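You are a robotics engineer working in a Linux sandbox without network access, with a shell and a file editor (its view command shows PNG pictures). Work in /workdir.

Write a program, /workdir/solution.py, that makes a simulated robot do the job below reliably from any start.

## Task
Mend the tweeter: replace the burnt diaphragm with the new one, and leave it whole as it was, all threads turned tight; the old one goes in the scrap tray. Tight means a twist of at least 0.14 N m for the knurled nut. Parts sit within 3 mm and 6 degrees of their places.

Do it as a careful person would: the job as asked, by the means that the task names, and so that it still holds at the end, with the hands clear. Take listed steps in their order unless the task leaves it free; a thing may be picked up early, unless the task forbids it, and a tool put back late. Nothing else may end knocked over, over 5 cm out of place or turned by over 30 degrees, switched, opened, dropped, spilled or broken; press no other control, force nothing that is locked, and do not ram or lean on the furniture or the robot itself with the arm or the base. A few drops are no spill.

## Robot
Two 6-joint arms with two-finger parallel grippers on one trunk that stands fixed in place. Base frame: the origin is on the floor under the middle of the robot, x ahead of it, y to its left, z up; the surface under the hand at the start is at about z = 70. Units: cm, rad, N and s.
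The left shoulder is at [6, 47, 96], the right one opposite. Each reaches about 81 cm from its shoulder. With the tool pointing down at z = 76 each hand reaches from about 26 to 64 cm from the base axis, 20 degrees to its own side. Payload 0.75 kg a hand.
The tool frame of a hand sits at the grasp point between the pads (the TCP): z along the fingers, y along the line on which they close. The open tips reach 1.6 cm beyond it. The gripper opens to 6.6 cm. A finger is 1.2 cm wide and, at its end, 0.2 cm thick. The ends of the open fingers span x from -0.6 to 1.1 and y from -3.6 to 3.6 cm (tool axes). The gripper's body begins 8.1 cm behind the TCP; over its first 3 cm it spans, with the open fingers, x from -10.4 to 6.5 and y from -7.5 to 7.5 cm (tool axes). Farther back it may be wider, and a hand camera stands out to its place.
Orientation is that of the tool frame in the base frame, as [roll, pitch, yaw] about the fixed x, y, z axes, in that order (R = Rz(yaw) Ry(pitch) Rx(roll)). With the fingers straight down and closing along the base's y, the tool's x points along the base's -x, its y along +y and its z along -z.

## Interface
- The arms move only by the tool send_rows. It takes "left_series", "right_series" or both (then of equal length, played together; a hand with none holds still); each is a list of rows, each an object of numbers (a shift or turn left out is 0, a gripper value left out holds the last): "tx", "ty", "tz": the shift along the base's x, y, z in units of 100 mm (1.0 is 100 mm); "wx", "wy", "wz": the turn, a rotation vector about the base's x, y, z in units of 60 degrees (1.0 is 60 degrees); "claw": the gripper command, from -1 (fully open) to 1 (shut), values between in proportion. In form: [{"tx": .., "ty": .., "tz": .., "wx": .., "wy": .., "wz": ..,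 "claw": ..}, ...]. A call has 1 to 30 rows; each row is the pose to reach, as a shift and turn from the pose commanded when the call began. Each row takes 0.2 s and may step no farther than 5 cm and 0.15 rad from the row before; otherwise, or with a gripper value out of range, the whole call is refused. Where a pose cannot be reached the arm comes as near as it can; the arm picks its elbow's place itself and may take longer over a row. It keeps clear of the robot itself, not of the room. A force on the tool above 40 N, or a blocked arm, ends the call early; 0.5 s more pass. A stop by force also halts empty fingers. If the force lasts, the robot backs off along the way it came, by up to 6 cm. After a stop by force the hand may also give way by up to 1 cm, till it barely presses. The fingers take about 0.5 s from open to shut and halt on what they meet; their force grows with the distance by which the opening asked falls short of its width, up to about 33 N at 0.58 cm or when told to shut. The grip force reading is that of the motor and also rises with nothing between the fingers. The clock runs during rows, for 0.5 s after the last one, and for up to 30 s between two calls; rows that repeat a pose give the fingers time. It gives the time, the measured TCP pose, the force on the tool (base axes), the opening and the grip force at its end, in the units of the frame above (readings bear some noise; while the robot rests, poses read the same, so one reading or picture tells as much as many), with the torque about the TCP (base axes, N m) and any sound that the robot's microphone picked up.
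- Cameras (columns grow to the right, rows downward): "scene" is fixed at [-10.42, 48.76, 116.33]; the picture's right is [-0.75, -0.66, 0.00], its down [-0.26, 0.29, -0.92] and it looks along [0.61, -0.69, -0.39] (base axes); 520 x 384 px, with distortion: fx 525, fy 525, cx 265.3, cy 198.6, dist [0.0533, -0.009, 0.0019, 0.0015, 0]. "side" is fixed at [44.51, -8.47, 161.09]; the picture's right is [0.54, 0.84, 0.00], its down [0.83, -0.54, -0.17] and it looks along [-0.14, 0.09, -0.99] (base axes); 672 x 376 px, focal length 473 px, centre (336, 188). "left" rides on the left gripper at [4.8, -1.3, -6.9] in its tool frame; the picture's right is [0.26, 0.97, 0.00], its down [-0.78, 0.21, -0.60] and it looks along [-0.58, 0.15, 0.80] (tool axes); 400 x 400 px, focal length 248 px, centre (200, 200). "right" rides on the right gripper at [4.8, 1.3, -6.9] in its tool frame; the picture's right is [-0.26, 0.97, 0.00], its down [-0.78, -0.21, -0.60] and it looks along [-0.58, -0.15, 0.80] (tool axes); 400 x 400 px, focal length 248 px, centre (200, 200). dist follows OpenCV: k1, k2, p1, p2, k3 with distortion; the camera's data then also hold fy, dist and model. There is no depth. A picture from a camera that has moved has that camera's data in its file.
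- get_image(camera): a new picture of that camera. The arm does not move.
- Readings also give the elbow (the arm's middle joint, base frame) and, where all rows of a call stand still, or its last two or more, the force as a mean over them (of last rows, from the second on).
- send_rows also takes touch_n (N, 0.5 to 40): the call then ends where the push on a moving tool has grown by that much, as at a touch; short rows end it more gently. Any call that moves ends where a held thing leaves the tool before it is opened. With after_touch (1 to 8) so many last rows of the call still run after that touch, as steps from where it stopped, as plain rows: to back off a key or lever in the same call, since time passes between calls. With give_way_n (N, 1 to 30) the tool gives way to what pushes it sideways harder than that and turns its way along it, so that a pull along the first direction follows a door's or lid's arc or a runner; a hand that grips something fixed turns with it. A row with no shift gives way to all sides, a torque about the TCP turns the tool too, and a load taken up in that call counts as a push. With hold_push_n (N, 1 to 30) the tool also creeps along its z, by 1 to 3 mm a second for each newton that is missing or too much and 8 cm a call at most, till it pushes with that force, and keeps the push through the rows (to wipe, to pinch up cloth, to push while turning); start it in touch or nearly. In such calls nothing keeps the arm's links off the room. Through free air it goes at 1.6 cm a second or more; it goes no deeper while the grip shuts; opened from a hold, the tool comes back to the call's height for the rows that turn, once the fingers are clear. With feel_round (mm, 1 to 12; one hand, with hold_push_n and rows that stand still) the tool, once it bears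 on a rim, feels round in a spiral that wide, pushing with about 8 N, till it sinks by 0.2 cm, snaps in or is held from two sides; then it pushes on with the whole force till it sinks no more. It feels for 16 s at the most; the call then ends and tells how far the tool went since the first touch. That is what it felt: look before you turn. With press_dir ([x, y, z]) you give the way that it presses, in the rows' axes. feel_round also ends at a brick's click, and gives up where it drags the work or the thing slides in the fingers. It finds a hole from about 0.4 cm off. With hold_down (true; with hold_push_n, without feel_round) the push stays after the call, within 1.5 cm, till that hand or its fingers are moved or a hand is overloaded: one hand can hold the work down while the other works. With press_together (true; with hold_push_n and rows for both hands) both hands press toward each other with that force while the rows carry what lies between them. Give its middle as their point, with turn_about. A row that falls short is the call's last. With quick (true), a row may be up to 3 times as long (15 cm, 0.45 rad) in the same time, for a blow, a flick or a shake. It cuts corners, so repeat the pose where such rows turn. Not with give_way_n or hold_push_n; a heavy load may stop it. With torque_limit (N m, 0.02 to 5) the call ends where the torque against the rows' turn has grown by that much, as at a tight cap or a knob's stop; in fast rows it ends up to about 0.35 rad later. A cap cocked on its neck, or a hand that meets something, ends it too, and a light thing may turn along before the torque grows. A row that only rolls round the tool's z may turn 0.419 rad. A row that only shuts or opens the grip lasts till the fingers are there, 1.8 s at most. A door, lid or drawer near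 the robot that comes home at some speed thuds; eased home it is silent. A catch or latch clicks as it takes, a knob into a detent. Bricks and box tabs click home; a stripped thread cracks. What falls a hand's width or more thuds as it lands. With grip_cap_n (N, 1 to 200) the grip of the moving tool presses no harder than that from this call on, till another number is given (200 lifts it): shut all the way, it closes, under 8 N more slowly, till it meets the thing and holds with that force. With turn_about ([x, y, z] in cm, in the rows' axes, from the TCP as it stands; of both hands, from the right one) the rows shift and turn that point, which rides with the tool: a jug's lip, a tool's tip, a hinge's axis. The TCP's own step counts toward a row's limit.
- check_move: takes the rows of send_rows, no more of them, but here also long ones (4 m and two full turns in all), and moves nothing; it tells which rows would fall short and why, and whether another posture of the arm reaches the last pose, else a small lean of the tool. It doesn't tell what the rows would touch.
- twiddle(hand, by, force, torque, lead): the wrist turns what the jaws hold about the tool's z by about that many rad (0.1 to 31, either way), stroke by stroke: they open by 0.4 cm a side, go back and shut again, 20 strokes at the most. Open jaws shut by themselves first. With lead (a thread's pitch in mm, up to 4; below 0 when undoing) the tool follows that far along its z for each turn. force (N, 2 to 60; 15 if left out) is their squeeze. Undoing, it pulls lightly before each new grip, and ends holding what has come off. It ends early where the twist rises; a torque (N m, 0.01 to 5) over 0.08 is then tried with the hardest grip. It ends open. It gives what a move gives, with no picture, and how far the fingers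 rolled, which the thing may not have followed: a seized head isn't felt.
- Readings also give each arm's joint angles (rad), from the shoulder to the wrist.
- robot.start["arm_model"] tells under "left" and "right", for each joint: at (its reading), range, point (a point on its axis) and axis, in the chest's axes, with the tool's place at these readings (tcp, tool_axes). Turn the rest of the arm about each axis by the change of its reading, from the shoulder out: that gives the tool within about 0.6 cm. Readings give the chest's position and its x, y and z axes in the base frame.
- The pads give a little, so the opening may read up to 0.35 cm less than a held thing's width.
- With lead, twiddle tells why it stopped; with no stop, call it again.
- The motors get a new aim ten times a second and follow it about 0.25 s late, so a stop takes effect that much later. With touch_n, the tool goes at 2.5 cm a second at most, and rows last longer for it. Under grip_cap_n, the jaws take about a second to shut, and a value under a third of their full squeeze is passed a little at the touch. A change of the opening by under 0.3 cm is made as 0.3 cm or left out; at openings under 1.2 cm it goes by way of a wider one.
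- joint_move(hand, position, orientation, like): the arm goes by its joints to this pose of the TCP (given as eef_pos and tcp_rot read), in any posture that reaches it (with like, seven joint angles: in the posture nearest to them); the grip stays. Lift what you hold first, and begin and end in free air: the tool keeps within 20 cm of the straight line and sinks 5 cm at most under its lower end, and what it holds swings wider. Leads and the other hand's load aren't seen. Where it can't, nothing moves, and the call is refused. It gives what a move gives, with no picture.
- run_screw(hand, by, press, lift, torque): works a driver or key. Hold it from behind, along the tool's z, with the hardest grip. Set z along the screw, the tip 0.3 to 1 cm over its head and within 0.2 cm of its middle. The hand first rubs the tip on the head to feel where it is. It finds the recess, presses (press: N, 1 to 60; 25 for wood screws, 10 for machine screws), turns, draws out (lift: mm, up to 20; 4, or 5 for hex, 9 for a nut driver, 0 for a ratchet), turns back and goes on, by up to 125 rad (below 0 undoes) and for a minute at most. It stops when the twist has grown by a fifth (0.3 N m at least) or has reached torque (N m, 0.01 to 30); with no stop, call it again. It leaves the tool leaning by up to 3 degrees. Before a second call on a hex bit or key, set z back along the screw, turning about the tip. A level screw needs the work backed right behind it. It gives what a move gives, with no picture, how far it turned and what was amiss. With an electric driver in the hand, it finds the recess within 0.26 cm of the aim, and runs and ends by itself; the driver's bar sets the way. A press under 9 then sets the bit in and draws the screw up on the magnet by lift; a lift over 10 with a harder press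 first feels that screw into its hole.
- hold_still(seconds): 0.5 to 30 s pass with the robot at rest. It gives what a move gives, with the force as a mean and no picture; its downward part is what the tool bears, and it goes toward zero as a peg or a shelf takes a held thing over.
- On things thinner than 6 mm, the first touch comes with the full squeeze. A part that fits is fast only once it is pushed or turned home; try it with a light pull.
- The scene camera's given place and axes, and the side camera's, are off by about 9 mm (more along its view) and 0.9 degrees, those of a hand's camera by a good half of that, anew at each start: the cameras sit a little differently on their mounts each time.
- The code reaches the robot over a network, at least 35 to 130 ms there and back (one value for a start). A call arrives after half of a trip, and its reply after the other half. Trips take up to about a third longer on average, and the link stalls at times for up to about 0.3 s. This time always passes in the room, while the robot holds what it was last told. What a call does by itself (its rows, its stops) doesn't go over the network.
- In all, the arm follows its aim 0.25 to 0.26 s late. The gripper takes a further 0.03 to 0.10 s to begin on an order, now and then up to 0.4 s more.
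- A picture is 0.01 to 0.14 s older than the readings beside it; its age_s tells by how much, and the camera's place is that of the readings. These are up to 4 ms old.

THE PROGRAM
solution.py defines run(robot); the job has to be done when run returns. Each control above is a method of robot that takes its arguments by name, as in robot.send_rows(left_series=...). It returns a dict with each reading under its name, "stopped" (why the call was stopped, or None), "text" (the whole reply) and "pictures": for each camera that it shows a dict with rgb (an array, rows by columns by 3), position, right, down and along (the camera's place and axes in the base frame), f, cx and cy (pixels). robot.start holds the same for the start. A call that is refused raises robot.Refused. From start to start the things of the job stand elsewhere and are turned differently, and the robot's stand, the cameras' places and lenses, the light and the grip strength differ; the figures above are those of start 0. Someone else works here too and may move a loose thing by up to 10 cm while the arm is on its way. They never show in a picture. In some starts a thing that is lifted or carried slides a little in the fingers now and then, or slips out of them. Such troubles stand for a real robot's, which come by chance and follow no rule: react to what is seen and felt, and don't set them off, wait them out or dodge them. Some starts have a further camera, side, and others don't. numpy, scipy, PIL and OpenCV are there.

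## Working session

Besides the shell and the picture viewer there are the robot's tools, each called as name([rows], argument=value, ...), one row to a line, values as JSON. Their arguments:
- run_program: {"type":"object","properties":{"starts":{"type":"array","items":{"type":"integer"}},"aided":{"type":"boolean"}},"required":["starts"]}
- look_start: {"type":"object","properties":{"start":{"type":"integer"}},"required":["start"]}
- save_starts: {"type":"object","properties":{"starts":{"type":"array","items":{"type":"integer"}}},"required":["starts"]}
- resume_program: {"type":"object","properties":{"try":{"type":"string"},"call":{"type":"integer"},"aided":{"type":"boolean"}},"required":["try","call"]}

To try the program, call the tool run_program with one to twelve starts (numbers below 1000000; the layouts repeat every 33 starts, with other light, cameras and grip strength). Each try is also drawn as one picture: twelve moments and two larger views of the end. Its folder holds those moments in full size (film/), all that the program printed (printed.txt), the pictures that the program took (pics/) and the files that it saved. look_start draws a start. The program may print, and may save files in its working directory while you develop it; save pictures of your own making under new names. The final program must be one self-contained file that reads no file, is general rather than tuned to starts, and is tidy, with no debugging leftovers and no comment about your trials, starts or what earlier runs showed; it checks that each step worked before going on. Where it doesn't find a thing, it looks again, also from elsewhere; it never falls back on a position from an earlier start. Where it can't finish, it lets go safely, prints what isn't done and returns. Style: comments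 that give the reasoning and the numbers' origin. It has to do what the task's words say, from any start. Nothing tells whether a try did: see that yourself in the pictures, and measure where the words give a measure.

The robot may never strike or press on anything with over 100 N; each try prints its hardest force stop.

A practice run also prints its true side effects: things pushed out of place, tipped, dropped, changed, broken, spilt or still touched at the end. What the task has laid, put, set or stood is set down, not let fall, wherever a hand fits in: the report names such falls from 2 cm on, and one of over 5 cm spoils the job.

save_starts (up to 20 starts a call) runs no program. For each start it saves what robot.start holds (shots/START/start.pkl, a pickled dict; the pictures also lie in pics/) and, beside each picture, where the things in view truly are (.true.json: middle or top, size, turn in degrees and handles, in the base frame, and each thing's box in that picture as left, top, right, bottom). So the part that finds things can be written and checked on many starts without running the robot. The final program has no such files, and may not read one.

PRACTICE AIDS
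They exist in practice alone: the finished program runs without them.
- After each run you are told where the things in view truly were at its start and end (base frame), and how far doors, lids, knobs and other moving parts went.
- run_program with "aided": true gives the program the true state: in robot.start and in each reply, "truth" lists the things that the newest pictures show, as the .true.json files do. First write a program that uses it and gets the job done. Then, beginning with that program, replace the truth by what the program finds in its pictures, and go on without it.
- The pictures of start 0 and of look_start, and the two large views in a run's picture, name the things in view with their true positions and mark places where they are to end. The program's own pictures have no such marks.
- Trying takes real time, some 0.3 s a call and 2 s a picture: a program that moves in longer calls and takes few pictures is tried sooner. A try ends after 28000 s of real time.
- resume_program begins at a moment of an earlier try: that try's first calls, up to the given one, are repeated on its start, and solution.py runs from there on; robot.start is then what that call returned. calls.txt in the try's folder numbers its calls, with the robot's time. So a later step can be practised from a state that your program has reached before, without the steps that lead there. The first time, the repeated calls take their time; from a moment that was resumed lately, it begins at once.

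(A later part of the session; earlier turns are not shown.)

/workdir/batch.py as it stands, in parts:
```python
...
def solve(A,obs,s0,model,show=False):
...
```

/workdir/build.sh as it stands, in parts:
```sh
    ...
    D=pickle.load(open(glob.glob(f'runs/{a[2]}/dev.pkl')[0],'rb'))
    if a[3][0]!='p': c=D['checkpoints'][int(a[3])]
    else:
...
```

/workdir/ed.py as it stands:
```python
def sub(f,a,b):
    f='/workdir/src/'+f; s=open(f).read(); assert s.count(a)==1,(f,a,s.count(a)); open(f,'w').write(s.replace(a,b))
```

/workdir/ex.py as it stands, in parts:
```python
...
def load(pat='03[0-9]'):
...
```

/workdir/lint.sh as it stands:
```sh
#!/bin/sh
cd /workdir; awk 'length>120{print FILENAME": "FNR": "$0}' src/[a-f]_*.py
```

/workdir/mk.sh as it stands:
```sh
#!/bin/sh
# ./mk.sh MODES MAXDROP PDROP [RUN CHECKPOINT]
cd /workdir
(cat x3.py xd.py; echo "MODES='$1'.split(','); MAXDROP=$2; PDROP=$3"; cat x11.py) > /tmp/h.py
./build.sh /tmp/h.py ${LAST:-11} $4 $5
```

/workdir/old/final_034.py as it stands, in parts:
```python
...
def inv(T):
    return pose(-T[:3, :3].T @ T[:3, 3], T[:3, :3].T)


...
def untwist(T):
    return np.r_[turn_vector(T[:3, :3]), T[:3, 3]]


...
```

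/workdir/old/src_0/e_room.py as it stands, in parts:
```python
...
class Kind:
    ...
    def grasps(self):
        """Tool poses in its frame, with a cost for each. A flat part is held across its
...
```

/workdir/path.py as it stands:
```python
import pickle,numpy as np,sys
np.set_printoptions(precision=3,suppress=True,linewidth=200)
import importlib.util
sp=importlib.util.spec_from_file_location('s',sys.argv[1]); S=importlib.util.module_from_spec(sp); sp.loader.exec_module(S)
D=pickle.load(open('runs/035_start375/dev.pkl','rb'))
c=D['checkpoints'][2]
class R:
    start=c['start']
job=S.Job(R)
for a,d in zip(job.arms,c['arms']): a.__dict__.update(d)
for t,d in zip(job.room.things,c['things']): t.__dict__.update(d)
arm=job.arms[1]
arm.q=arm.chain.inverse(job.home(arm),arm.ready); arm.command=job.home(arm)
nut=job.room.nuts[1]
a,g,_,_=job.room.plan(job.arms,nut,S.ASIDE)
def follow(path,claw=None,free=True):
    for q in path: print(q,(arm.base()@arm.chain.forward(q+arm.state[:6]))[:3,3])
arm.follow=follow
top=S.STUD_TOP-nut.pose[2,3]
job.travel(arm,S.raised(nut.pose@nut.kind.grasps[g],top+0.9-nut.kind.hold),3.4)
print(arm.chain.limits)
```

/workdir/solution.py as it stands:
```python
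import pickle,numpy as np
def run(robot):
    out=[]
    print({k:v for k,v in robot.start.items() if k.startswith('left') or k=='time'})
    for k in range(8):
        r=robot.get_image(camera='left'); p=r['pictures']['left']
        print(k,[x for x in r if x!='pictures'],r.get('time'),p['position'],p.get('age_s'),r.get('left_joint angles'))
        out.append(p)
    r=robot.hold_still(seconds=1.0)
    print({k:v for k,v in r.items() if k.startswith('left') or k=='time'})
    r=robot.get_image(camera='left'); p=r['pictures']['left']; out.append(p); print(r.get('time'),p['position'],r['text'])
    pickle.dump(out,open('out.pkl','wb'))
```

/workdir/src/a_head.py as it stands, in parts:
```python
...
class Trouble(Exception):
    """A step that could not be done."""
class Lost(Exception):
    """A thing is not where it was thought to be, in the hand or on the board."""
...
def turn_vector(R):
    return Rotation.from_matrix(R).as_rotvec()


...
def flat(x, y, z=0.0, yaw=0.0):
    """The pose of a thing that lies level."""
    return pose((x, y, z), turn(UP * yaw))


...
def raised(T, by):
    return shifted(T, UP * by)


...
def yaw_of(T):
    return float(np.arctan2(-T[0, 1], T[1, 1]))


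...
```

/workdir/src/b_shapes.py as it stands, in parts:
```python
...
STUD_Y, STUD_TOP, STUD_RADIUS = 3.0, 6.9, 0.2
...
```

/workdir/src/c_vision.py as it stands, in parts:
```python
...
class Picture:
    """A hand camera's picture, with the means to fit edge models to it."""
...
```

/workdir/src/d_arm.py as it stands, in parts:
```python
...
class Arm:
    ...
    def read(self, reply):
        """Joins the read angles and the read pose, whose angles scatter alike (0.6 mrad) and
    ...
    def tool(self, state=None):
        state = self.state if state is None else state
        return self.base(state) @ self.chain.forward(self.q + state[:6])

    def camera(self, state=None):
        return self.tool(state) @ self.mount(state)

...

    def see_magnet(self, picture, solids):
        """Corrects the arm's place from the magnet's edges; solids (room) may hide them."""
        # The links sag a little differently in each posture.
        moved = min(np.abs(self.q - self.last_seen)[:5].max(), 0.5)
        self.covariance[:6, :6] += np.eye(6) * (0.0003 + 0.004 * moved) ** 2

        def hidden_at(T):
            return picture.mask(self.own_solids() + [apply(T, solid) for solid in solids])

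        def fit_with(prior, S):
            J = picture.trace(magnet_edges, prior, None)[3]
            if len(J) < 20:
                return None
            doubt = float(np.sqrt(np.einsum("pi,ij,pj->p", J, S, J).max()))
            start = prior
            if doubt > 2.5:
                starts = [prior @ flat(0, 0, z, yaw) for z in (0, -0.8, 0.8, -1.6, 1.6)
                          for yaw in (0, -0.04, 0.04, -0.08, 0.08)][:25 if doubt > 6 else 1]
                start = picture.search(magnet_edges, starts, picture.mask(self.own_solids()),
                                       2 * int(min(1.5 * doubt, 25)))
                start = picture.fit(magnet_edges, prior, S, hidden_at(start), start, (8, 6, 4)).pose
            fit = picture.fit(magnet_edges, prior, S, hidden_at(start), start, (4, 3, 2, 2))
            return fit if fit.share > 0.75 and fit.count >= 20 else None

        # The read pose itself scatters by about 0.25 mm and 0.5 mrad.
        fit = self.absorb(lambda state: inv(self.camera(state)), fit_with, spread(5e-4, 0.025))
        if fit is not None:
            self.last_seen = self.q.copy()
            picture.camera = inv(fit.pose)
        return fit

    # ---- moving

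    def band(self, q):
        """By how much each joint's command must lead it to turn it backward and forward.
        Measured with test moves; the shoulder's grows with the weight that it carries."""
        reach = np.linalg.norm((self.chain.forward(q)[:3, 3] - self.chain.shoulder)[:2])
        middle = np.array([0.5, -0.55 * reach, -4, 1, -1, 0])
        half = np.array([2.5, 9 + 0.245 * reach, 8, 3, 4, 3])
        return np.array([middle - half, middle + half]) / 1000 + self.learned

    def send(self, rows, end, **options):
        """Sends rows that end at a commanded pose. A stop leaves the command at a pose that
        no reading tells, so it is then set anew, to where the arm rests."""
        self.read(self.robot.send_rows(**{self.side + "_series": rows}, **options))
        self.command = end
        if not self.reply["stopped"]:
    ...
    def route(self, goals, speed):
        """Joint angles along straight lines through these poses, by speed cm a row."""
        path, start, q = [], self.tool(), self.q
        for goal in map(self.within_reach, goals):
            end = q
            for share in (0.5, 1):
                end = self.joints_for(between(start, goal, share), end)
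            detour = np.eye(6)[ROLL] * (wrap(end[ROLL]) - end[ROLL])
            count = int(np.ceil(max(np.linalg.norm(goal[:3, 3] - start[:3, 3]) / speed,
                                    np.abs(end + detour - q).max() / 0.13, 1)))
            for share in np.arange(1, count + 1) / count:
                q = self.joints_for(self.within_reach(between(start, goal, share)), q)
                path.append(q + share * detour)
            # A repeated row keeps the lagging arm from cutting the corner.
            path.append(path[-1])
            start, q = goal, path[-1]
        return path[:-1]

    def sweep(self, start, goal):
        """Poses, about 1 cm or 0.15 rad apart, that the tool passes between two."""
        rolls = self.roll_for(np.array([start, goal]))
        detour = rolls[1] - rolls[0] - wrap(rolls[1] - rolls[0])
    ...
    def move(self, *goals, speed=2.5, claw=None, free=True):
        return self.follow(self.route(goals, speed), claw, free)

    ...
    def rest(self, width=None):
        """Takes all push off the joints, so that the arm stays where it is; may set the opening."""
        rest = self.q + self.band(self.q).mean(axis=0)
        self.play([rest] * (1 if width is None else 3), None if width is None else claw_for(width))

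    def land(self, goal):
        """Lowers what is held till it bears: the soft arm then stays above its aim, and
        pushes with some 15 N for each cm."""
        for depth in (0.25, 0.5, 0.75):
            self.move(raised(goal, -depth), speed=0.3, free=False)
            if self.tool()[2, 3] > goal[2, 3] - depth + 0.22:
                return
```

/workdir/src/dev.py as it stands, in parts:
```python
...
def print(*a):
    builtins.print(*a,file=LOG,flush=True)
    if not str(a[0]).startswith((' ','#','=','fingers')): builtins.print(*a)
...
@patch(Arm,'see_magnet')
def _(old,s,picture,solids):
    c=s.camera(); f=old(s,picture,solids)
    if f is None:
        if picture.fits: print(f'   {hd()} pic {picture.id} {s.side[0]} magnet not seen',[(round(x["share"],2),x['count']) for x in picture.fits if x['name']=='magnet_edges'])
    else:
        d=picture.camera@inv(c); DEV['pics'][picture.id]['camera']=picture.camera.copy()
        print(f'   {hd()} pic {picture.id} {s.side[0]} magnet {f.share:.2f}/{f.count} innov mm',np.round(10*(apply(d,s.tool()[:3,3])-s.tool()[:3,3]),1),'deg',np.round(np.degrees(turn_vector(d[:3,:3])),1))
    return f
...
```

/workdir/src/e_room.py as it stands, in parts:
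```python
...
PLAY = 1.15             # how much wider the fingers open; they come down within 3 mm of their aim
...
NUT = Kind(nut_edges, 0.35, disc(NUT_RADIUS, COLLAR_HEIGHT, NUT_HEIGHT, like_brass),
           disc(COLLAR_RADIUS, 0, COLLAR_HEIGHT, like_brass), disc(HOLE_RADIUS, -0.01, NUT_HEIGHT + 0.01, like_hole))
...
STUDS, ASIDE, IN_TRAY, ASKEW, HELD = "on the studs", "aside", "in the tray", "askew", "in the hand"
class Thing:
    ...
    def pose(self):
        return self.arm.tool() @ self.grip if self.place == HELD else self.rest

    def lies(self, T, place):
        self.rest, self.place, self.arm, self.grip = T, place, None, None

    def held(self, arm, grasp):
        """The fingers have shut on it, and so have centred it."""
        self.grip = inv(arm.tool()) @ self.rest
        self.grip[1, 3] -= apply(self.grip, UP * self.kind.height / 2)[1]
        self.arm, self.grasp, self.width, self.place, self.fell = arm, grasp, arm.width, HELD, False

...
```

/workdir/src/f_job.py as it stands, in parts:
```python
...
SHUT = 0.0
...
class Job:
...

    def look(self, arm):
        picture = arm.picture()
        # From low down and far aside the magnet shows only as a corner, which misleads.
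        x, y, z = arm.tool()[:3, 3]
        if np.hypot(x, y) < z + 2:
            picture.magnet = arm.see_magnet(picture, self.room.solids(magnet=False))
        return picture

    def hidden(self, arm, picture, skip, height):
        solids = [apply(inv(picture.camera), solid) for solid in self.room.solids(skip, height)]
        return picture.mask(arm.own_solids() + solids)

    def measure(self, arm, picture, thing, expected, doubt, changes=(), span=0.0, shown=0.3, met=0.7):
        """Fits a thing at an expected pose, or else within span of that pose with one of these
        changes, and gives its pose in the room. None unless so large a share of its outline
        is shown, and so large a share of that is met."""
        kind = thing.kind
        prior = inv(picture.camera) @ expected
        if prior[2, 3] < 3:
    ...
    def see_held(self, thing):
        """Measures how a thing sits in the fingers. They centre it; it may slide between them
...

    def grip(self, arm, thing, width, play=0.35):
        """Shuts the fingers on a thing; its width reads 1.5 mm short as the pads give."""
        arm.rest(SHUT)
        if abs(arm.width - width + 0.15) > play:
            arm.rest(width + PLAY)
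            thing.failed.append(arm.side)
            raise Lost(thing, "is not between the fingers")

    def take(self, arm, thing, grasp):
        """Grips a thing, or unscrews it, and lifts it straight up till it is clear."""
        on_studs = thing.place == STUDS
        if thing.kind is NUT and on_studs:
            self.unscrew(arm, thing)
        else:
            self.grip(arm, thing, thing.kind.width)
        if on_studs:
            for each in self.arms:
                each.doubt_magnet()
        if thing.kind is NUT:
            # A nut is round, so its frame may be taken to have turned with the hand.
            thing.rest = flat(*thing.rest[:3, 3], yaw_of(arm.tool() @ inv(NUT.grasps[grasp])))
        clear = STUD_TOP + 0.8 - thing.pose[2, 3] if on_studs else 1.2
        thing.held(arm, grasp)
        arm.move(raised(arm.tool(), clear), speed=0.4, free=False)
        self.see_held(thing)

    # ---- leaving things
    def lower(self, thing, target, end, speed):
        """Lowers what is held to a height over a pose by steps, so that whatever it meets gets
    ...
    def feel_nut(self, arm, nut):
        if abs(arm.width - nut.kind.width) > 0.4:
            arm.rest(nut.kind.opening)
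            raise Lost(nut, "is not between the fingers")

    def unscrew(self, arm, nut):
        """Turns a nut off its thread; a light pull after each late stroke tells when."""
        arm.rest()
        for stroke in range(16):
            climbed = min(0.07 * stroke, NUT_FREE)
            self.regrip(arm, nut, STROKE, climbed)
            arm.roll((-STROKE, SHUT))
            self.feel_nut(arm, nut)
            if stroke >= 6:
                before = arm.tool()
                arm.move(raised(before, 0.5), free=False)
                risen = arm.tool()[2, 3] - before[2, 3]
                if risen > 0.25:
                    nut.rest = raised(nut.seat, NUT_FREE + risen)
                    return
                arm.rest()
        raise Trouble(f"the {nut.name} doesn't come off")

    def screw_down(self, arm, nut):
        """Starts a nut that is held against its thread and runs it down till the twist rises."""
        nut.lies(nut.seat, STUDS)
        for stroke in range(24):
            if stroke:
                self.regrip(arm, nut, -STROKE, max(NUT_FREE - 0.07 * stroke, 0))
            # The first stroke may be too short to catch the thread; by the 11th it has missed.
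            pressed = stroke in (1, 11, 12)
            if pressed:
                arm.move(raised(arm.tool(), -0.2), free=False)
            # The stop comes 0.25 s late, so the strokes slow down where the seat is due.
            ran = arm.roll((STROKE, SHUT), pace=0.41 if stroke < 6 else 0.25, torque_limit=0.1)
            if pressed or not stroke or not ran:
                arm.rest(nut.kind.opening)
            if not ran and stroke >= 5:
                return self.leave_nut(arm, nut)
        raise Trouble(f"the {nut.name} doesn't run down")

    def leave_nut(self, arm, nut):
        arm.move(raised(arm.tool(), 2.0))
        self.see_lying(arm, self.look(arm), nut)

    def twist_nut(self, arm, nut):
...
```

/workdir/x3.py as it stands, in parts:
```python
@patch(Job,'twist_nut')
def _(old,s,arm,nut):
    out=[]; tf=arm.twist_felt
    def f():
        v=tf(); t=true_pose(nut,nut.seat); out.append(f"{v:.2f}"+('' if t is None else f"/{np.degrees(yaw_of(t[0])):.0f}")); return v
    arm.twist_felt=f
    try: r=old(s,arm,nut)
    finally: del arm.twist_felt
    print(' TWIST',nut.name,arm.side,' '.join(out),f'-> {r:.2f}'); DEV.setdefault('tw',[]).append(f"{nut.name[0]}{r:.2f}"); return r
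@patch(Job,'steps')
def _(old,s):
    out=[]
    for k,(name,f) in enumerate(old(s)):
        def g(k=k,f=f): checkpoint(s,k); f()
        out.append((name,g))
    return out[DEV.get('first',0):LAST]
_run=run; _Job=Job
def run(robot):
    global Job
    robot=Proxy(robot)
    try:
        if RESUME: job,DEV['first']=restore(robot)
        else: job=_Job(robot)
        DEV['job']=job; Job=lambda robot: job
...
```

View /workdir/v/a.png

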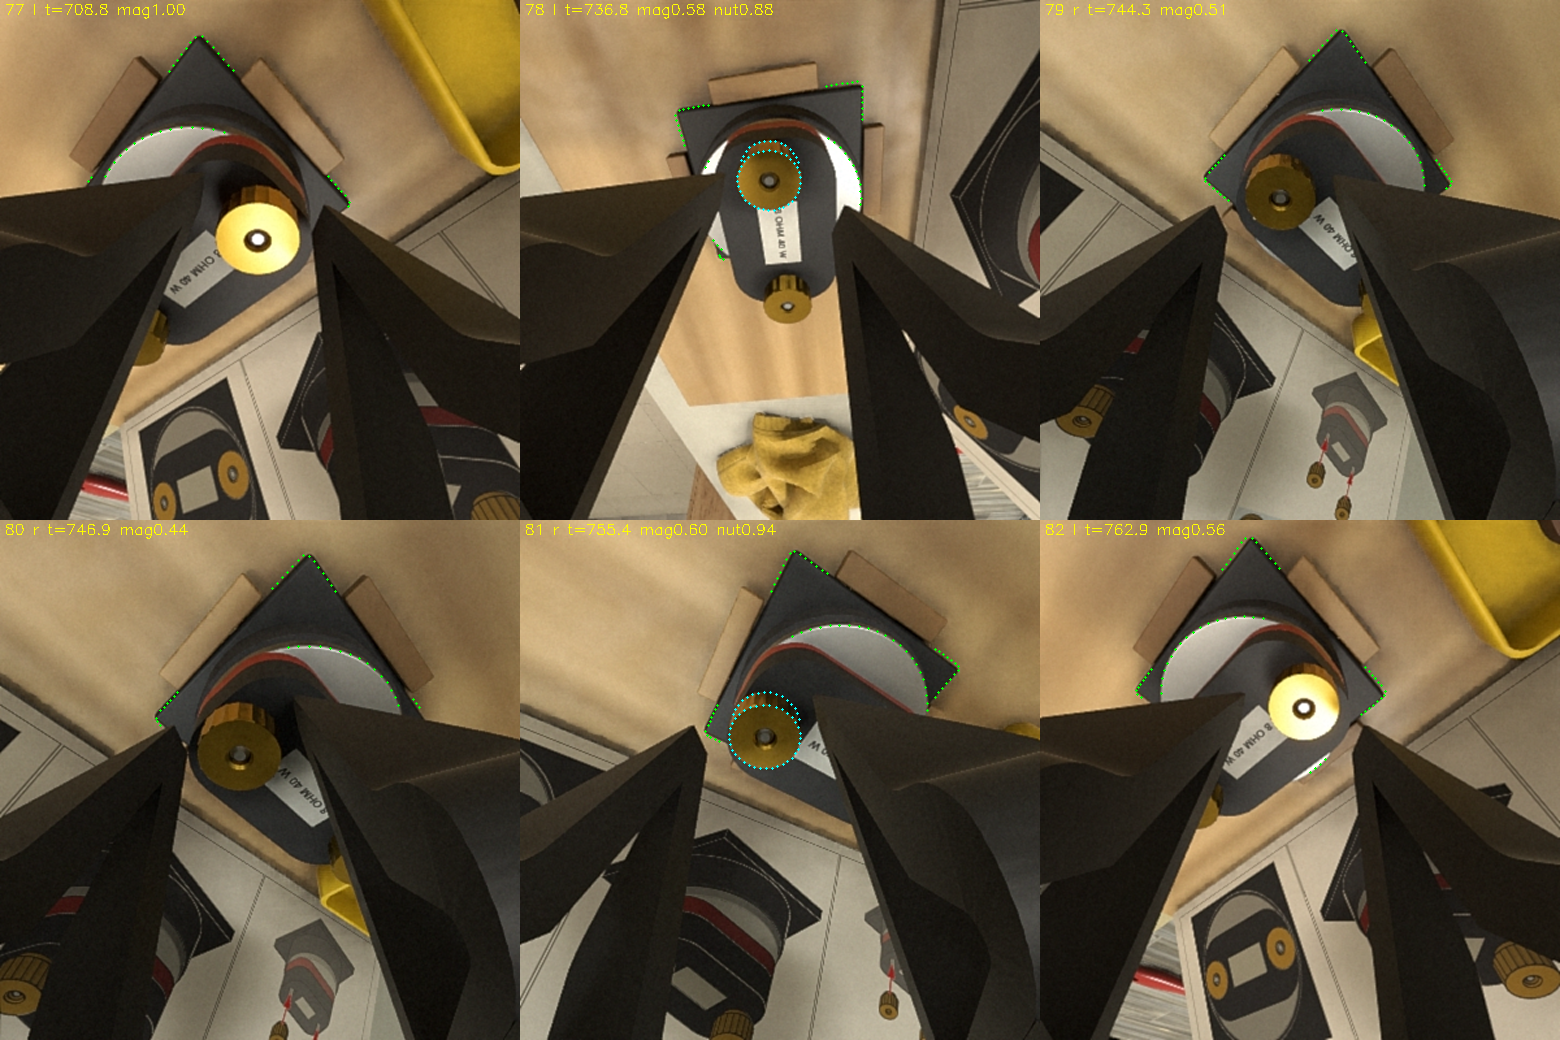

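```bash
cd /workdir && export OMP_NUM_THREADS=1 OPENBLAS_NUM_THREADS=1 && cat > maha.py <<'E'
import pickle,numpy as np,sys,glob
np.set_printoptions(precision=2,suppress=True,linewidth=200)
import importlib.util
sp=importlib.util.spec_from_file_location('s','old/final_034.py'); S=importlib.util.module_from_spec(sp); sp.loader.exec_module(S)
A=[]
for f in sorted(glob.glob('runs/02[3-9]*/dev.pkl')+glob.glob('runs/03*/dev.pkl')):
    D=pickle.load(open(f,'rb'))
    for i,p in enumerate(D['pics']):
        F=[x for x in p['fits'] if x['name']=='magnet_edges']
        if not F: continue
        x=F[-1]
        if x['share']>0.75 and x['count']>=20:
            d=S.untwist(S.inv(x['prior'])@x['T']); m=np.sqrt(d@np.linalg.solve(x['cov'],d)); A.append((m,f[5:-8],i,x['share'],x['count'],d))
A.sort(key=lambda a:-a[0])
print(len(A),np.percentile([a[0] for a in A],[50,90,95,99]))
for a in A[:30]: print(f'{a[0]:.1f}',a[1],a[2],f'{a[3]:.2f}',a[4],np.degrees(a[5][:3]),10*a[5][3:])
E
python3 maha.py
```

```text
2255 [0.85 1.77 2.22 3.54]
6.1 035_start375 17 1.00 59 [ 1.1   0.87 -0.15] [-5.3   8.09 -8.38]
5.1 027_start21 76 1.00 55 [ 0.16 -0.21 -1.06] [-0.5  -0.02 -0.26]
5.0 035_start342 9 0.98 82 [-0.16 -0.13  0.04] [ 1.83 -3.32  2.58]
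4.8 035_start309 19 1.00 43 [-0.32 -0.06 -0.11] [ 1.49 -2.49  2.51]
4.7 027_start32 82 0.97 62 [-0.01 -0.37 -0.82] [ 0.5  -0.5   1.45]
4.7 027_start16 21 1.00 37 [0.16 0.01 0.3 ] [-3.75  2.15 -0.27]
4.6 027_start29 67 1.00 54 [ 0.06  0.03 -1.23] [-0.04 -0.25 -0.4 ]
4.3 027_start16 33 0.97 76 [ 0.15  0.27 -0.27] [-3.75  1.98 -0.18]
4.1 027_start16 12 0.96 57 [-0.14  0.01  0.01] [ 1.87 -2.2   0.52]
4.0 023_start19 3 1.00 55 [-0.67 -0.26  0.03] [12.16 -5.06  4.69]
4.0 027_start32 73 0.76 50 [ 0.1   0.09 -0.47] [ 0.63  0.25 -0.36]
3.9 027_start25 77 1.00 61 [-0.02  0.01  0.14] [-1.17  0.82  0.05]
3.9 023_start23 87 1.00 60 [ 0.07 -0.2  -0.56] [ 0.71 -0.01  0.55]
3.8 023_start30 69 1.00 55 [ 0.15 -0.28 -0.48] [-0.58 -0.41  0.02]
3.8 030_start2 6 0.98 45 [ 4.6  -6.04 -4.48] [ 5.39 -1.64 18.82]
3.8 029_start2 6 0.98 45 [ 4.87 -5.86 -4.38] [ 3.91 -1.73 17.65]
3.8 027_start21 8 1.00 59 [-3.12  6.68  3.79] [ 4.23 -4.11 -7.92]
3.7 027_start20 67 1.00 62 [ 0.06 -0.19 -0.78] [-0.31 -0.27  0.05]
3.7 023_start2 8 1.00 46 [ 4.17 -6.03 -4.75] [ 4.9  -1.66 17.92]
3.7 030_start3 197 1.00 55 [ 0.14 -0.09 -0.6 ] [-0.2  -0.   -0.44]
3.7 027_start16 81 1.00 43 [-0.08 -0.03 -0.71] [ 1.12 -0.86 -0.84]
3.6 027_start16 11 0.97 73 [ 0.08 -0.02 -0.01] [-3.07  1.29  0.16]
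3.5 027_start16 31 0.95 44 [0.19 0.01 0.08] [ 1.06 -0.84 -0.22]
3.5 027_start16 82 1.00 59 [ 0.07  0.03 -0.3 ] [ 0.69  0.32 -0.12]
3.5 027_start16 19 1.00 37 [-0.23 -0.15  0.14] [ 2.93 -4.14 -0.06]
3.5 027_start16 35 1.00 77 [-0.01  0.05 -0.15] [ 0.82 -1.22 -0.2 ]
3.4 023_start12 73 1.00 61 [ 0.03  0.04 -0.01] [-0.96  1.13  0.02]
3.3 027_start16 109 1.00 60 [ 0.06 -0.19  0.37] [0.43 0.24 1.19]
3.3 027_start16 89 1.00 64 [ 0.1   0.04 -0.13] [-0.56  0.78  0.19]
3.3 023_start19 4 1.00 73 [-0.21  0.25  0.04] [-3.01 -1.45 -0.22]
```

```bash
cd /workdir && export OMP_NUM_THREADS=1 OPENBLAS_NUM_THREADS=1 && grep -n "def is_at" -A14 src/e_room.py; grep -n "class Thing" -A50 src/e_room.py; grep -n "failed" src/*.py; grep -n "^STUD_TOP\|^STEEL_TOP\|STUD_TOP =" src/*.py
```

```text
174:    def is_at(self, thing, place):
175-        if place == STUDS:
176-            return thing.is_seated()
177-        if place == IN_TRAY and thing.place != HELD:
178-            foot = apply(inv(self.tray.pose) @ thing.pose, thing.kind.foot)
179-            return outside(foot, TRAY_HALF, TRAY_CORNER).max() < 0.2 and foot[:, 2].max() < 2 * TRAY_FLOOR + 0.4
180-        return thing.place in (ASIDE, IN_TRAY)
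181-
182-    def lying_at(self, thing, x, y, yaw):
183-        """The pose and kind of place of a thing that lies there: on the board, on the table or
184-        in the tray, where only the burnt diaphragm may stay."""
185-        if thing is not self.tray and self.tray.pose is not None:
186-            if outside(apply(inv(self.tray.pose), (x, y, 0)), TRAY_HALF, TRAY_CORNER) < 0:
187-                return flat(x, y, TRAY_FLOOR, yaw), IN_TRAY if thing is self.burnt else ASKEW
188-        return flat(x, y, ground(np.array([x, y])), yaw), ASIDE
79:class Thing:
80-    def __init__(self, name, kind, seat=None, place=ASIDE):
81-        self.name, self.kind, self.seat, self.place = name, kind, seat, place
82-        self.rest = seat if place == STUDS else None    # its pose when no hand has it
83-        self.arm = self.grasp = self.grip = None        # else the arm, the grasp, its pose in the tool
84-        self.width = None                               # and the width held
85-        self.last = np.eye(4)                           # where it was before it was lost
86-        self.fell = False                               # since a hand last set it down
87-        self.failed = []                                # the side of each hand that missed it
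88-
89-    @property
90-    def pose(self):
91-        return self.arm.tool() @ self.grip if self.place == HELD else self.rest
92-
93-    def lies(self, T, place):
94-        self.rest, self.place, self.arm, self.grip = T, place, None, None
95-
96-    def held(self, arm, grasp):
97-        """The fingers have shut on it, and so have centred it."""
98-        self.grip = inv(arm.tool()) @ self.rest
99-        self.grip[1, 3] -= apply(self.grip, UP * self.kind.height / 2)[1]
100-        self.arm, self.grasp, self.width, self.place, self.fell = arm, grasp, arm.width, HELD, False
101-
102-    def lose(self):
103-        self.last = self.last if self.pose is None else self.pose
104-        self.fell = self.fell or self.place in (HELD, ASKEW)
105-        self.lies(None, ASIDE)
106-
107-    def is_seated(self):
108-        """Within the task's 3 mm and 6 degrees of its place on the studs."""
109-        return (self.place == STUDS and np.abs((self.rest - self.seat)[:3, 3]).max() < 0.3
110-                and (self.kind.round or abs(wrap(yaw_of(self.rest), np.pi)) < 0.1))
111-
112-
113-def way_out(tool):
114-    """The steepest way along which open fingers leave what is between them."""
115-    way = UP - tool[2, 1] * tool[:3, 1]
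116-    return way / np.linalg.norm(way)
117-
118-
119-def withdrawn(tool):
120-    """The pose to which open fingers leave what they have laid down. A part that stood on
121-    its end tips toward a hand that leans far, so that one draws back instead of up."""
122-    return shifted(tool, -6.0 * tool[:3, 2] if tilt_of(tool) < np.pi - 0.9 else 2.0 * way_out(tool))
123-
124-
125-class Room:
126-    """What stands where, and what follows from that for seeing and for moving."""
127-
128-    def __init__(self):
129-        self.tray = Thing("scrap tray", TRAY)
src/e_room.py:87:        self.failed = []                                # the side of each hand that missed it
src/e_room.py:243:            taking[k] += relay * thing.failed.count(arm.side)
src/e_room.py:289:        # failed would fail again, so each failure shuffles the choice more.
src/e_room.py:291:                  + len(thing.failed) * np.random.default_rng(len(thing.failed)).random(len(costs)))
src/f_job.py:355:        thing.failed.append(arm.side)
src/f_job.py:364:            thing.failed.append(arm.side)
```

```bash
cd /workdir && export OMP_NUM_THREADS=1 OPENBLAS_NUM_THREADS=1 && python3 - <<'E'
from ed import sub
sub('d_arm.py','''    def see_magnet(self, picture, solids):
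        """Corrects the arm's place from the magnet's edges; solids (room) may hide them."""''',
'''    def see_magnet(self, picture, solids, met=0.75, surprise=np.inf):
        """Corrects the arm's place from the magnet's edges, if so large a share of them is met
        within so many pixels of where they were expected. Solids (room) may hide them."""''')
sub('d_arm.py','''            return fit if fit.share > 0.75 and fit.count >= 20 else None
''','''            off = np.abs(J @ untwist(inv(prior) @ fit.pose)).max()
            return fit if fit.share > met and fit.count >= 20 and off < surprise else None
''')
sub('d_arm.py','''            picture.camera = inv(fit.pose)
        return fit

    # ---- moving
''','''            picture.camera = inv(fit.pose)
        return fit

    def seek_magnet(self, picture, solids):
        """Fits the magnet with more and more doubt, first of its place and then of the joints.
        Doubt invites false fits, so nearly all edges must then be met."""
        fit, covariance = self.see_magnet(picture, solids), self.covariance.copy()
        for joints in (0.0, 0.015):
            if fit is None:
                self.doubt_magnet()
                self.covariance[:6, :6] += np.eye(6) * joints ** 2
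                fit = self.see_magnet(picture, solids, met=0.9)
        if fit is None:
            self.covariance = covariance
        return fit

    # ---- moving
''')
sub('d_arm.py','''            start, q = goal, path[-1]
        return path[:-1]
''','''            start, q = goal, path[-1]
        # Near full stretch the elbow would have to whip open. Stopped from that, the forearm
        # swings on by 1 cm and takes a second to sink back, which the motors' readings don't show.
        return [q for a, b in zip([self.q] + path, path[:-1])
                for q in np.linspace(a, b, 2 + int(np.abs(b - a)[:3].max() / 0.11))[1:]]
''')
sub('d_arm.py','''    def land(self, goal):''','''    def wait(self):
        self.read(self.robot.hold_still(seconds=1.0))

    def land(self, goal):''')
sub('f_job.py','''    def look(self, arm):
        picture = arm.picture()
        # From low down and far aside the magnet shows only as a corner, which misleads.
        x, y, z = arm.tool()[:3, 3]
        if np.hypot(x, y) < z + 2:
            picture.magnet = arm.see_magnet(picture, self.room.solids(magnet=False))
        return picture
''','''    def look(self, arm):
        """Takes a picture and corrects the arm's place by it. A surprise may come from a hand
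        that still swings, so it counts only in a second picture, taken after a pause."""
        picture, solids = arm.picture(), self.room.solids(magnet=False)
        # From low down and far aside the magnet shows only as a corner, which misleads.
        x, y, z = arm.tool()[:3, 3]
        if np.hypot(x, y) < z + 2:
            picture.magnet = arm.see_magnet(picture, solids, surprise=4)
            if picture.magnet is None:
                arm.wait()
                picture = arm.picture()
                picture.magnet = arm.seek_magnet(picture, solids)
        return picture

    def doubt_magnet(self):
        for arm in self.arms:
            arm.doubt_magnet()
''')
sub('f_job.py','''        """Grips a thing, or unscrews it, and lifts it straight up till it is clear."""
        on_studs = thing.place == STUDS
        if thing.kind is NUT and on_studs:
            self.unscrew(arm, thing)
        else:
            self.grip(arm, thing, thing.kind.width)
        if on_studs:
            for each in self.arms:
                each.doubt_magnet()
        if thing.kind is NUT:
            # A nut is round, so its frame may be taken to have turned with the hand.
            thing.rest = flat(*thing.rest[:3, 3], yaw_of(arm.tool() @ inv(NUT.grasps[grasp])))
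        clear = STUD_TOP + 0.8 - thing.pose[2, 3] if on_studs else 1.2
        thing.held(arm, grasp)
        arm.move(raised(arm.tool(), clear), speed=0.4, free=False)
        self.see_held(thing)
''','''        """Grips a thing, or unscrews it, and lifts it straight up till it is clear. One that
        binds on the studs is put back for a new grip, since carrying it would drag the tweeter."""
        place = thing.place
        if thing.kind is NUT and place == STUDS:
            self.unscrew(arm, thing)
        else:
            self.grip(arm, thing, thing.kind.width)
        if place == STUDS:
            self.doubt_magnet()
        if thing.kind is NUT:
            # A nut is round, so its frame may be taken to have turned with the hand.
            thing.rest = flat(*thing.rest[:3, 3], yaw_of(arm.tool() @ inv(NUT.grasps[grasp])))
        start = thing.rest
        clear = STUD_TOP + 0.8 if place == STUDS else start[2, 3] + 1.2
        thing.held(arm, grasp)
        for _ in range(3):
            arm.move(raised(arm.tool(), clear - thing.pose[2, 3]), speed=0.4, free=False)
            self.see_held(thing)
            if thing.pose[2, 3] > clear - 0.55:
                return
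            arm.rest()
        self.lower(thing, start, 0.0, 0.4)
        thing.lies(start, place)
        self.give_up_grip(arm, thing, "doesn't lift")
''')
sub('f_job.py','''    def grip(self, arm, thing, width, play=0.35):
        """Shuts the fingers on a thing; its width reads 1.5 mm short as the pads give."""
        arm.rest(SHUT)
        if abs(arm.width - width + 0.15) > play:
            arm.rest(width + PLAY)
            thing.failed.append(arm.side)
            raise Lost(thing, "is not between the fingers")
''','''    def give_up_grip(self, arm, thing, why, opening=None):
        arm.rest(opening or thing.kind.opening)
        thing.failed.append(arm.side)
        raise Lost(thing, why)

    def grip(self, arm, thing, width, play=0.35):
        """Shuts the fingers on a thing; its width reads 1.5 mm short as the pads give."""
        arm.rest(SHUT)
        if abs(arm.width - width + 0.15) > play:
            self.give_up_grip(arm, thing, "is not between the fingers", width + PLAY)
''')
sub('f_job.py','''            arm.rest(nut.kind.opening)
            raise Lost(nut, "is not between the fingers")
''','''            self.give_up_grip(arm, nut, "is not between the fingers")
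''')
sub('f_job.py','''        raise Trouble(f"the {nut.name} doesn't come off")''','''        self.give_up_grip(arm, nut, "doesn't come off")''')
sub('f_job.py','''        raise Trouble(f"the {nut.name} doesn't run down")''','''        self.give_up_grip(arm, nut, "doesn't run down")''')
sub('f_job.py','''    def leave_nut(self, arm, nut):
        arm.move(raised(arm.tool(), 2.0))
''','''    def leave_nut(self, arm, nut):
        self.doubt_magnet()
        arm.move(raised(arm.tool(), 2.0))
''')
sub('dev.py','''def _(old,s,picture,solids):
    c=s.camera(); f=old(s,picture,solids)''','''def _(old,s,picture,solids,**k):
    c=s.camera(); f=old(s,picture,solids,**k)''')
E
./lint.sh; ./build.sh final; cp solution.py /tmp/new.py; python3 path.py /tmp/new.py | head -30; grep -n "opening" src/e_room.py src/b_shapes.py | head; grep -n "STUD_TOP" src/b_shapes.py | head -3
```

```text
[ 0.655 -0.075  2.007 -0.002  1.213  0.609] [-12.565  28.767  25.084]
[ 0.69   0.016  1.948 -0.005  1.182  0.597] [-11.427  26.43   23.667]
[ 0.719  0.108  1.881 -0.007  1.16   0.581] [-10.29   24.093  22.25 ]
[ 0.745  0.201  1.804 -0.009  1.148  0.562] [-9.152 21.757 20.833]
[ 0.768  0.294  1.717 -0.011  1.144  0.539] [-8.015 19.42  19.416]
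[ 0.789  0.388  1.62  -0.013  1.15   0.514] [-6.878 17.083 17.999]
[ 0.807  0.484  1.511 -0.015  1.165  0.487] [-5.74  14.746 16.582]
[ 0.816  0.534  1.45  -0.015  1.178  0.473] [-5.144 13.564 15.901]
[ 0.824  0.584  1.389 -0.016  1.191  0.458] [-4.603 12.41  15.166]
[ 0.831  0.637  1.318 -0.017  1.21   0.443] [-4.002 11.22  14.484]
[ 0.839  0.689  1.248 -0.017  1.229  0.427] [-3.466 10.073 13.749]
[ 0.846  0.747  1.164 -0.018  1.256  0.411] [-2.855  8.872 13.066]
[ 0.853  0.805  1.081 -0.019  1.283  0.395] [-2.328  7.736 12.332]
[ 0.859  0.872  0.975 -0.019  1.323  0.378] [-1.698  6.51  11.65 ]
[ 0.865  0.939  0.87  -0.02   1.362  0.361] [-1.19   5.399 10.915]
[ 0.869  1.003  0.761 -0.02   1.409  0.349] [-0.689  4.489 10.473]
[ 0.873  1.066  0.651 -0.021  1.456  0.337] [-0.31   3.709  9.999]
[ 0.876  1.13   0.541 -0.021  1.503  0.325] [-0.053  3.063  9.498]
[[-3.054  3.054]
 [-1.815  1.222]
 [ 0.035  3.107]
 [-3.054  3.054]
 [-1.833  2.199]
 [-3.054  3.054]]
src/e_room.py:23:        self.opening = self.width + PLAY
src/e_room.py:200:        gap = self.hand_gap(arm, thing, tools, np.r_[finger_points(thing.kind.opening), body_points(2)], place)
8:STUD_Y, STUD_TOP, STUD_RADIUS = 3.0, 6.9, 0.2
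```

```bash
cd /workdir && export OMP_NUM_THREADS=1 OPENBLAS_NUM_THREADS=1 && python3 - <<'E'
from ed import sub
sub('f_job.py','thing.pose[2, 3] > clear - 0.55','thing.pose[2, 3] > clear - 0.45')
E
./build.sh final; cp solution.py /tmp/new.py; cat > seektest.py <<'E'
import pickle,numpy as np,sys,glob
np.set_printoptions(precision=1,suppress=True,linewidth=200)
import importlib.util
from multiprocessing import Pool
sp=importlib.util.spec_from_file_location('s','/tmp/new.py'); S=importlib.util.module_from_spec(sp); sp.loader.exec_module(S)
def one(f):
    D=pickle.load(open(f,'rb')); out=[]
    if not D['checkpoints']: return out
    class R: start=list(D['checkpoints'].values())[0]['start']
    job=S.Job(R)
    for i,p in enumerate(D['pics']):
        F=[x for x in p['fits'] if x['name']=='magnet_edges']
        if not F or (F[-1]['share']>0.75 and F[-1]['count']>=20) or len(p['state'])!=18 or p['cov'][6,6]>1: continue
        arm=job.arms[['right','left'].index(p['side'])]
        arm.state,arm.covariance,arm.q,arm.width,arm.last_seen=p['state'].copy(),p['cov'].copy(),p['q'],p['width'],p['q']+0.2
        for t,(n,pl,T) in zip(job.room.things,p['things']): t.lies(T,S.ASIDE if pl==S.HELD else pl)
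        pic=S.Picture(dict(rgb=p['rgb'],f=p['f'],cx=p['centre'][0]+.5,cy=p['centre'][1]+.5))
        b=arm.tool(); fit=arm.seek_magnet(pic,job.room.solids(magnet=False)); d=arm.tool()@S.inv(b)
        out.append((f[5:-8],i,F[-1]['share'],F[-1]['count'],fit and (round(fit.share,2),fit.count),10*(arm.tool()-b)[:3,3],np.degrees(S.turn_vector(d[:3,:3]))))
    return out
with Pool(4) as P: R=sum(P.map(one,sorted(glob.glob('runs/02[3-9]*/dev.pkl')+glob.glob('runs/03*/dev.pkl'))),[])
print(len(R),sum(r[4] is not None for r in R))
small=[r for r in R if r[4] and np.abs(r[5]).max()<2.5 and np.abs(r[6][:2]).max()<0.35]
print('small',len(small),'yaw',np.percentile([abs(r[6][2]) for r in small],[10,50,90,100]),'share',np.percentile([r[4][0]*100 for r in small],[10,50,90]))
for r in R:
    if not any(r is s for s in small) and (r[4] or r[3]>=25): print(r[0],r[1],f'{r[2]:.2f}/{r[3]}',r[4],*(r[5:] if r[4] else ()))
E
time python3 seektest.py
```

```text
20 5
small 5 yaw [0.4 1.5 1.6 1.7] share [ 88. 100. 100.]
real	0m9.040s
user	0m13.416s
sys	0m2.475s
```

```bash
cd /workdir && export OMP_NUM_THREADS=1 OPENBLAS_NUM_THREADS=1 && sed -i "s/p\['cov'\]\[6,6\]>1:/p['cov'][6,6]>12:/" seektest.py && time python3 seektest.py
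```

```text
120 82
small 69 yaw [0.3 1.3 1.5 2. ] share [ 80. 100. 100.]
023_start12 19 0.25/52 (1.0, 49) [ 5.5 -7.5 12.3] [-1.9 -1.6 -0.3]
023_start12 76 0.08/50 (1.0, 59) [ 2.2 -3.9  5.1] [-0.6 -0.5  0.9]
023_start12 82 0.09/53 (1.0, 57) [ 5.1 -7.1 10.3] [-1.6 -1.5  1. ]
027_start10 44 0.72/95 None
027_start10 53 0.70/83 None
027_start10 56 0.60/92 None
027_start16 92 0.65/40 (1.0, 46) [ 3.8 -0.3 -0. ] [-0.1 -0.  -0.2]
027_start16 98 0.33/45 (1.0, 43) [ 3.4 -0.4  0.2] [-0.1 -0.1 -0.2]
027_start16 101 0.34/47 (1.0, 45) [ 3.4 -1.4  0.9] [-0.2 -0.1 -0.5]
027_start16 104 0.21/53 (0.98, 51) [ 4.5 -1.1  0.7] [-0.2 -0.1 -0.3]
027_start25 2 0.67/60 None
030_start4 27 0.74/77 None
030_start4 32 0.65/78 None
030_start4 35 0.66/64 None
030_start4 39 0.37/49 None
030_start4 40 0.59/34 None
030_start4 49 0.58/59 None
030_start4 53 0.70/69 None
030_start4 64 0.69/80 None
030_start4 66 0.62/47 None
030_start4 68 0.30/57 None
030_start4 69 0.72/25 None
032_start2 40 0.26/39 None
033_start4 3 0.72/76 None
033_start4 6 0.65/57 None
033_start4 7 0.61/75 None
035_start309 18 0.32/56 (0.98, 59) [-1.5  2.7 -3.4] [ 0.4  0.3 -0.1]
035_start342 17 0.20/60 (1.0, 46) [ 4.7 -6.6  9.1] [-1.5 -1.2  0. ]
035_start375 18 0.05/55 (0.96, 57) [-4.4  5.5 -7.6] [ 0.9  0.8 -0.1]
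035_start375 19 0.14/59 (0.98, 62) [-4.1  5.7 -6.9] [ 0.9  0.7 -0.2]
035_start375 20 0.11/54 (0.97, 58) [-5.1  6.3 -7.5] [ 1.   0.8 -0.2]
035_start375 21 0.73/33 (0.87, 30) [-3.2  3.6 -2.3] [0.2 0.4 0.1]
real	0m23.458s
user	0m35.502s
sys	0m2.861s
```

```bash
cd /workdir && export OMP_NUM_THREADS=1 OPENBLAS_NUM_THREADS=1 && ./mk.sh none 0 0 && cat x11.py | head -60
```

```text
MODE=RNG.choice(MODES)
def want_drop(thing):
    n=DROP['n']
    if MODE=='none' or sum(n.values())>=MAXDROP: return False
    return (thing.kind is NUT)==(MODE=='nut') and n.get(thing.name,0)<(2 if MODE=='nut' else 1) and RNG.random()<PDROP
def truth_of(job,thing,at):
    name={'cover':'black back cover'}.get(thing.name,'knurled nut' if 'nut' in thing.name else thing.name)
    if name not in DEV['truth']: return None,None
    m=DEV['truth']['driver magnet'][0]; M=flat(*m['centre'][:2],71.2,np.radians(m['yaw']+90))
    return min([(apply(inv(M),t['centre']),t) for t in DEV['truth'][name]],key=lambda x:np.linalg.norm(x[0][:2]-at[:2]))
@patch(Job,'likely_pose')
def _(old,s,sights,thing,near):
    T,q=old(s,sights,thing,near); c=apply(T,UP*thing.kind.top/2); p,t=truth_of(s,thing,c)
    print(f' {hd()} MATCH {thing.name} pics {[x.picture.id for x in sights]} at {c} t{np.degrees(tilt_of(T)):.0f} sure {q:.2f}'+('' if p is None else f" | true {p} t{t['tilt']}"))
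    DEV.setdefault('falls',[]).append(dict(name=thing.name,near=near,T=T,q=q,centre=p,truth=t,pics=[x.picture.id for x in sights]))
    return T,q
@patch(Job,'examine')
def _(old,s,thing,point):
    r=old(s,thing,point); print(f' {hd()} EXAMINE {thing.name} {r} {thing.place}'); return r
@patch(Job,'find')
def _(old,s,thing):
    t0=DEV['time']; old(s,thing)
    if thing.fell:
        c=apply(thing.pose,UP*thing.kind.top/2); p,t=truth_of(s,thing,c)
        print(f"found {thing.name[:5]} {thing.place} {c.round(1)} t{np.degrees(tilt_of(thing.pose)):.0f}"+('' if p is None else f" err {np.linalg.norm(p-c):.1f} t{t['tilt']}"))
@patch(Room,'plan_pick')
def _(old,s,arms,thing):
    r=old(s,arms,thing); print(f' {hd()} PICK {thing.name}',None if r is None else f"{r[0].side} at {r[1][:3,3]} tool tilt {180-np.degrees(tilt_of(r[1])):.0f} lean {180-np.degrees(tilt_of(inv(thing.pose)@r[1])):.0f} w{r[2]}"); return r
@patch(Room,'plan_righting')
def _(old,s,arm,thing,grip,width):
    r=old(s,arm,thing,grip,width); print(f' {hd()} RIGHTING to',fmt(r)); return r
@patch(Room,'plan_drag')
def _(old,s,arms,thing):
    r=old(s,arms,thing); print(f' {hd()} DRAG',r[0].side,r[1][:3,3],r[2]); return r
print('mode',MODE) if LOG else None
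```

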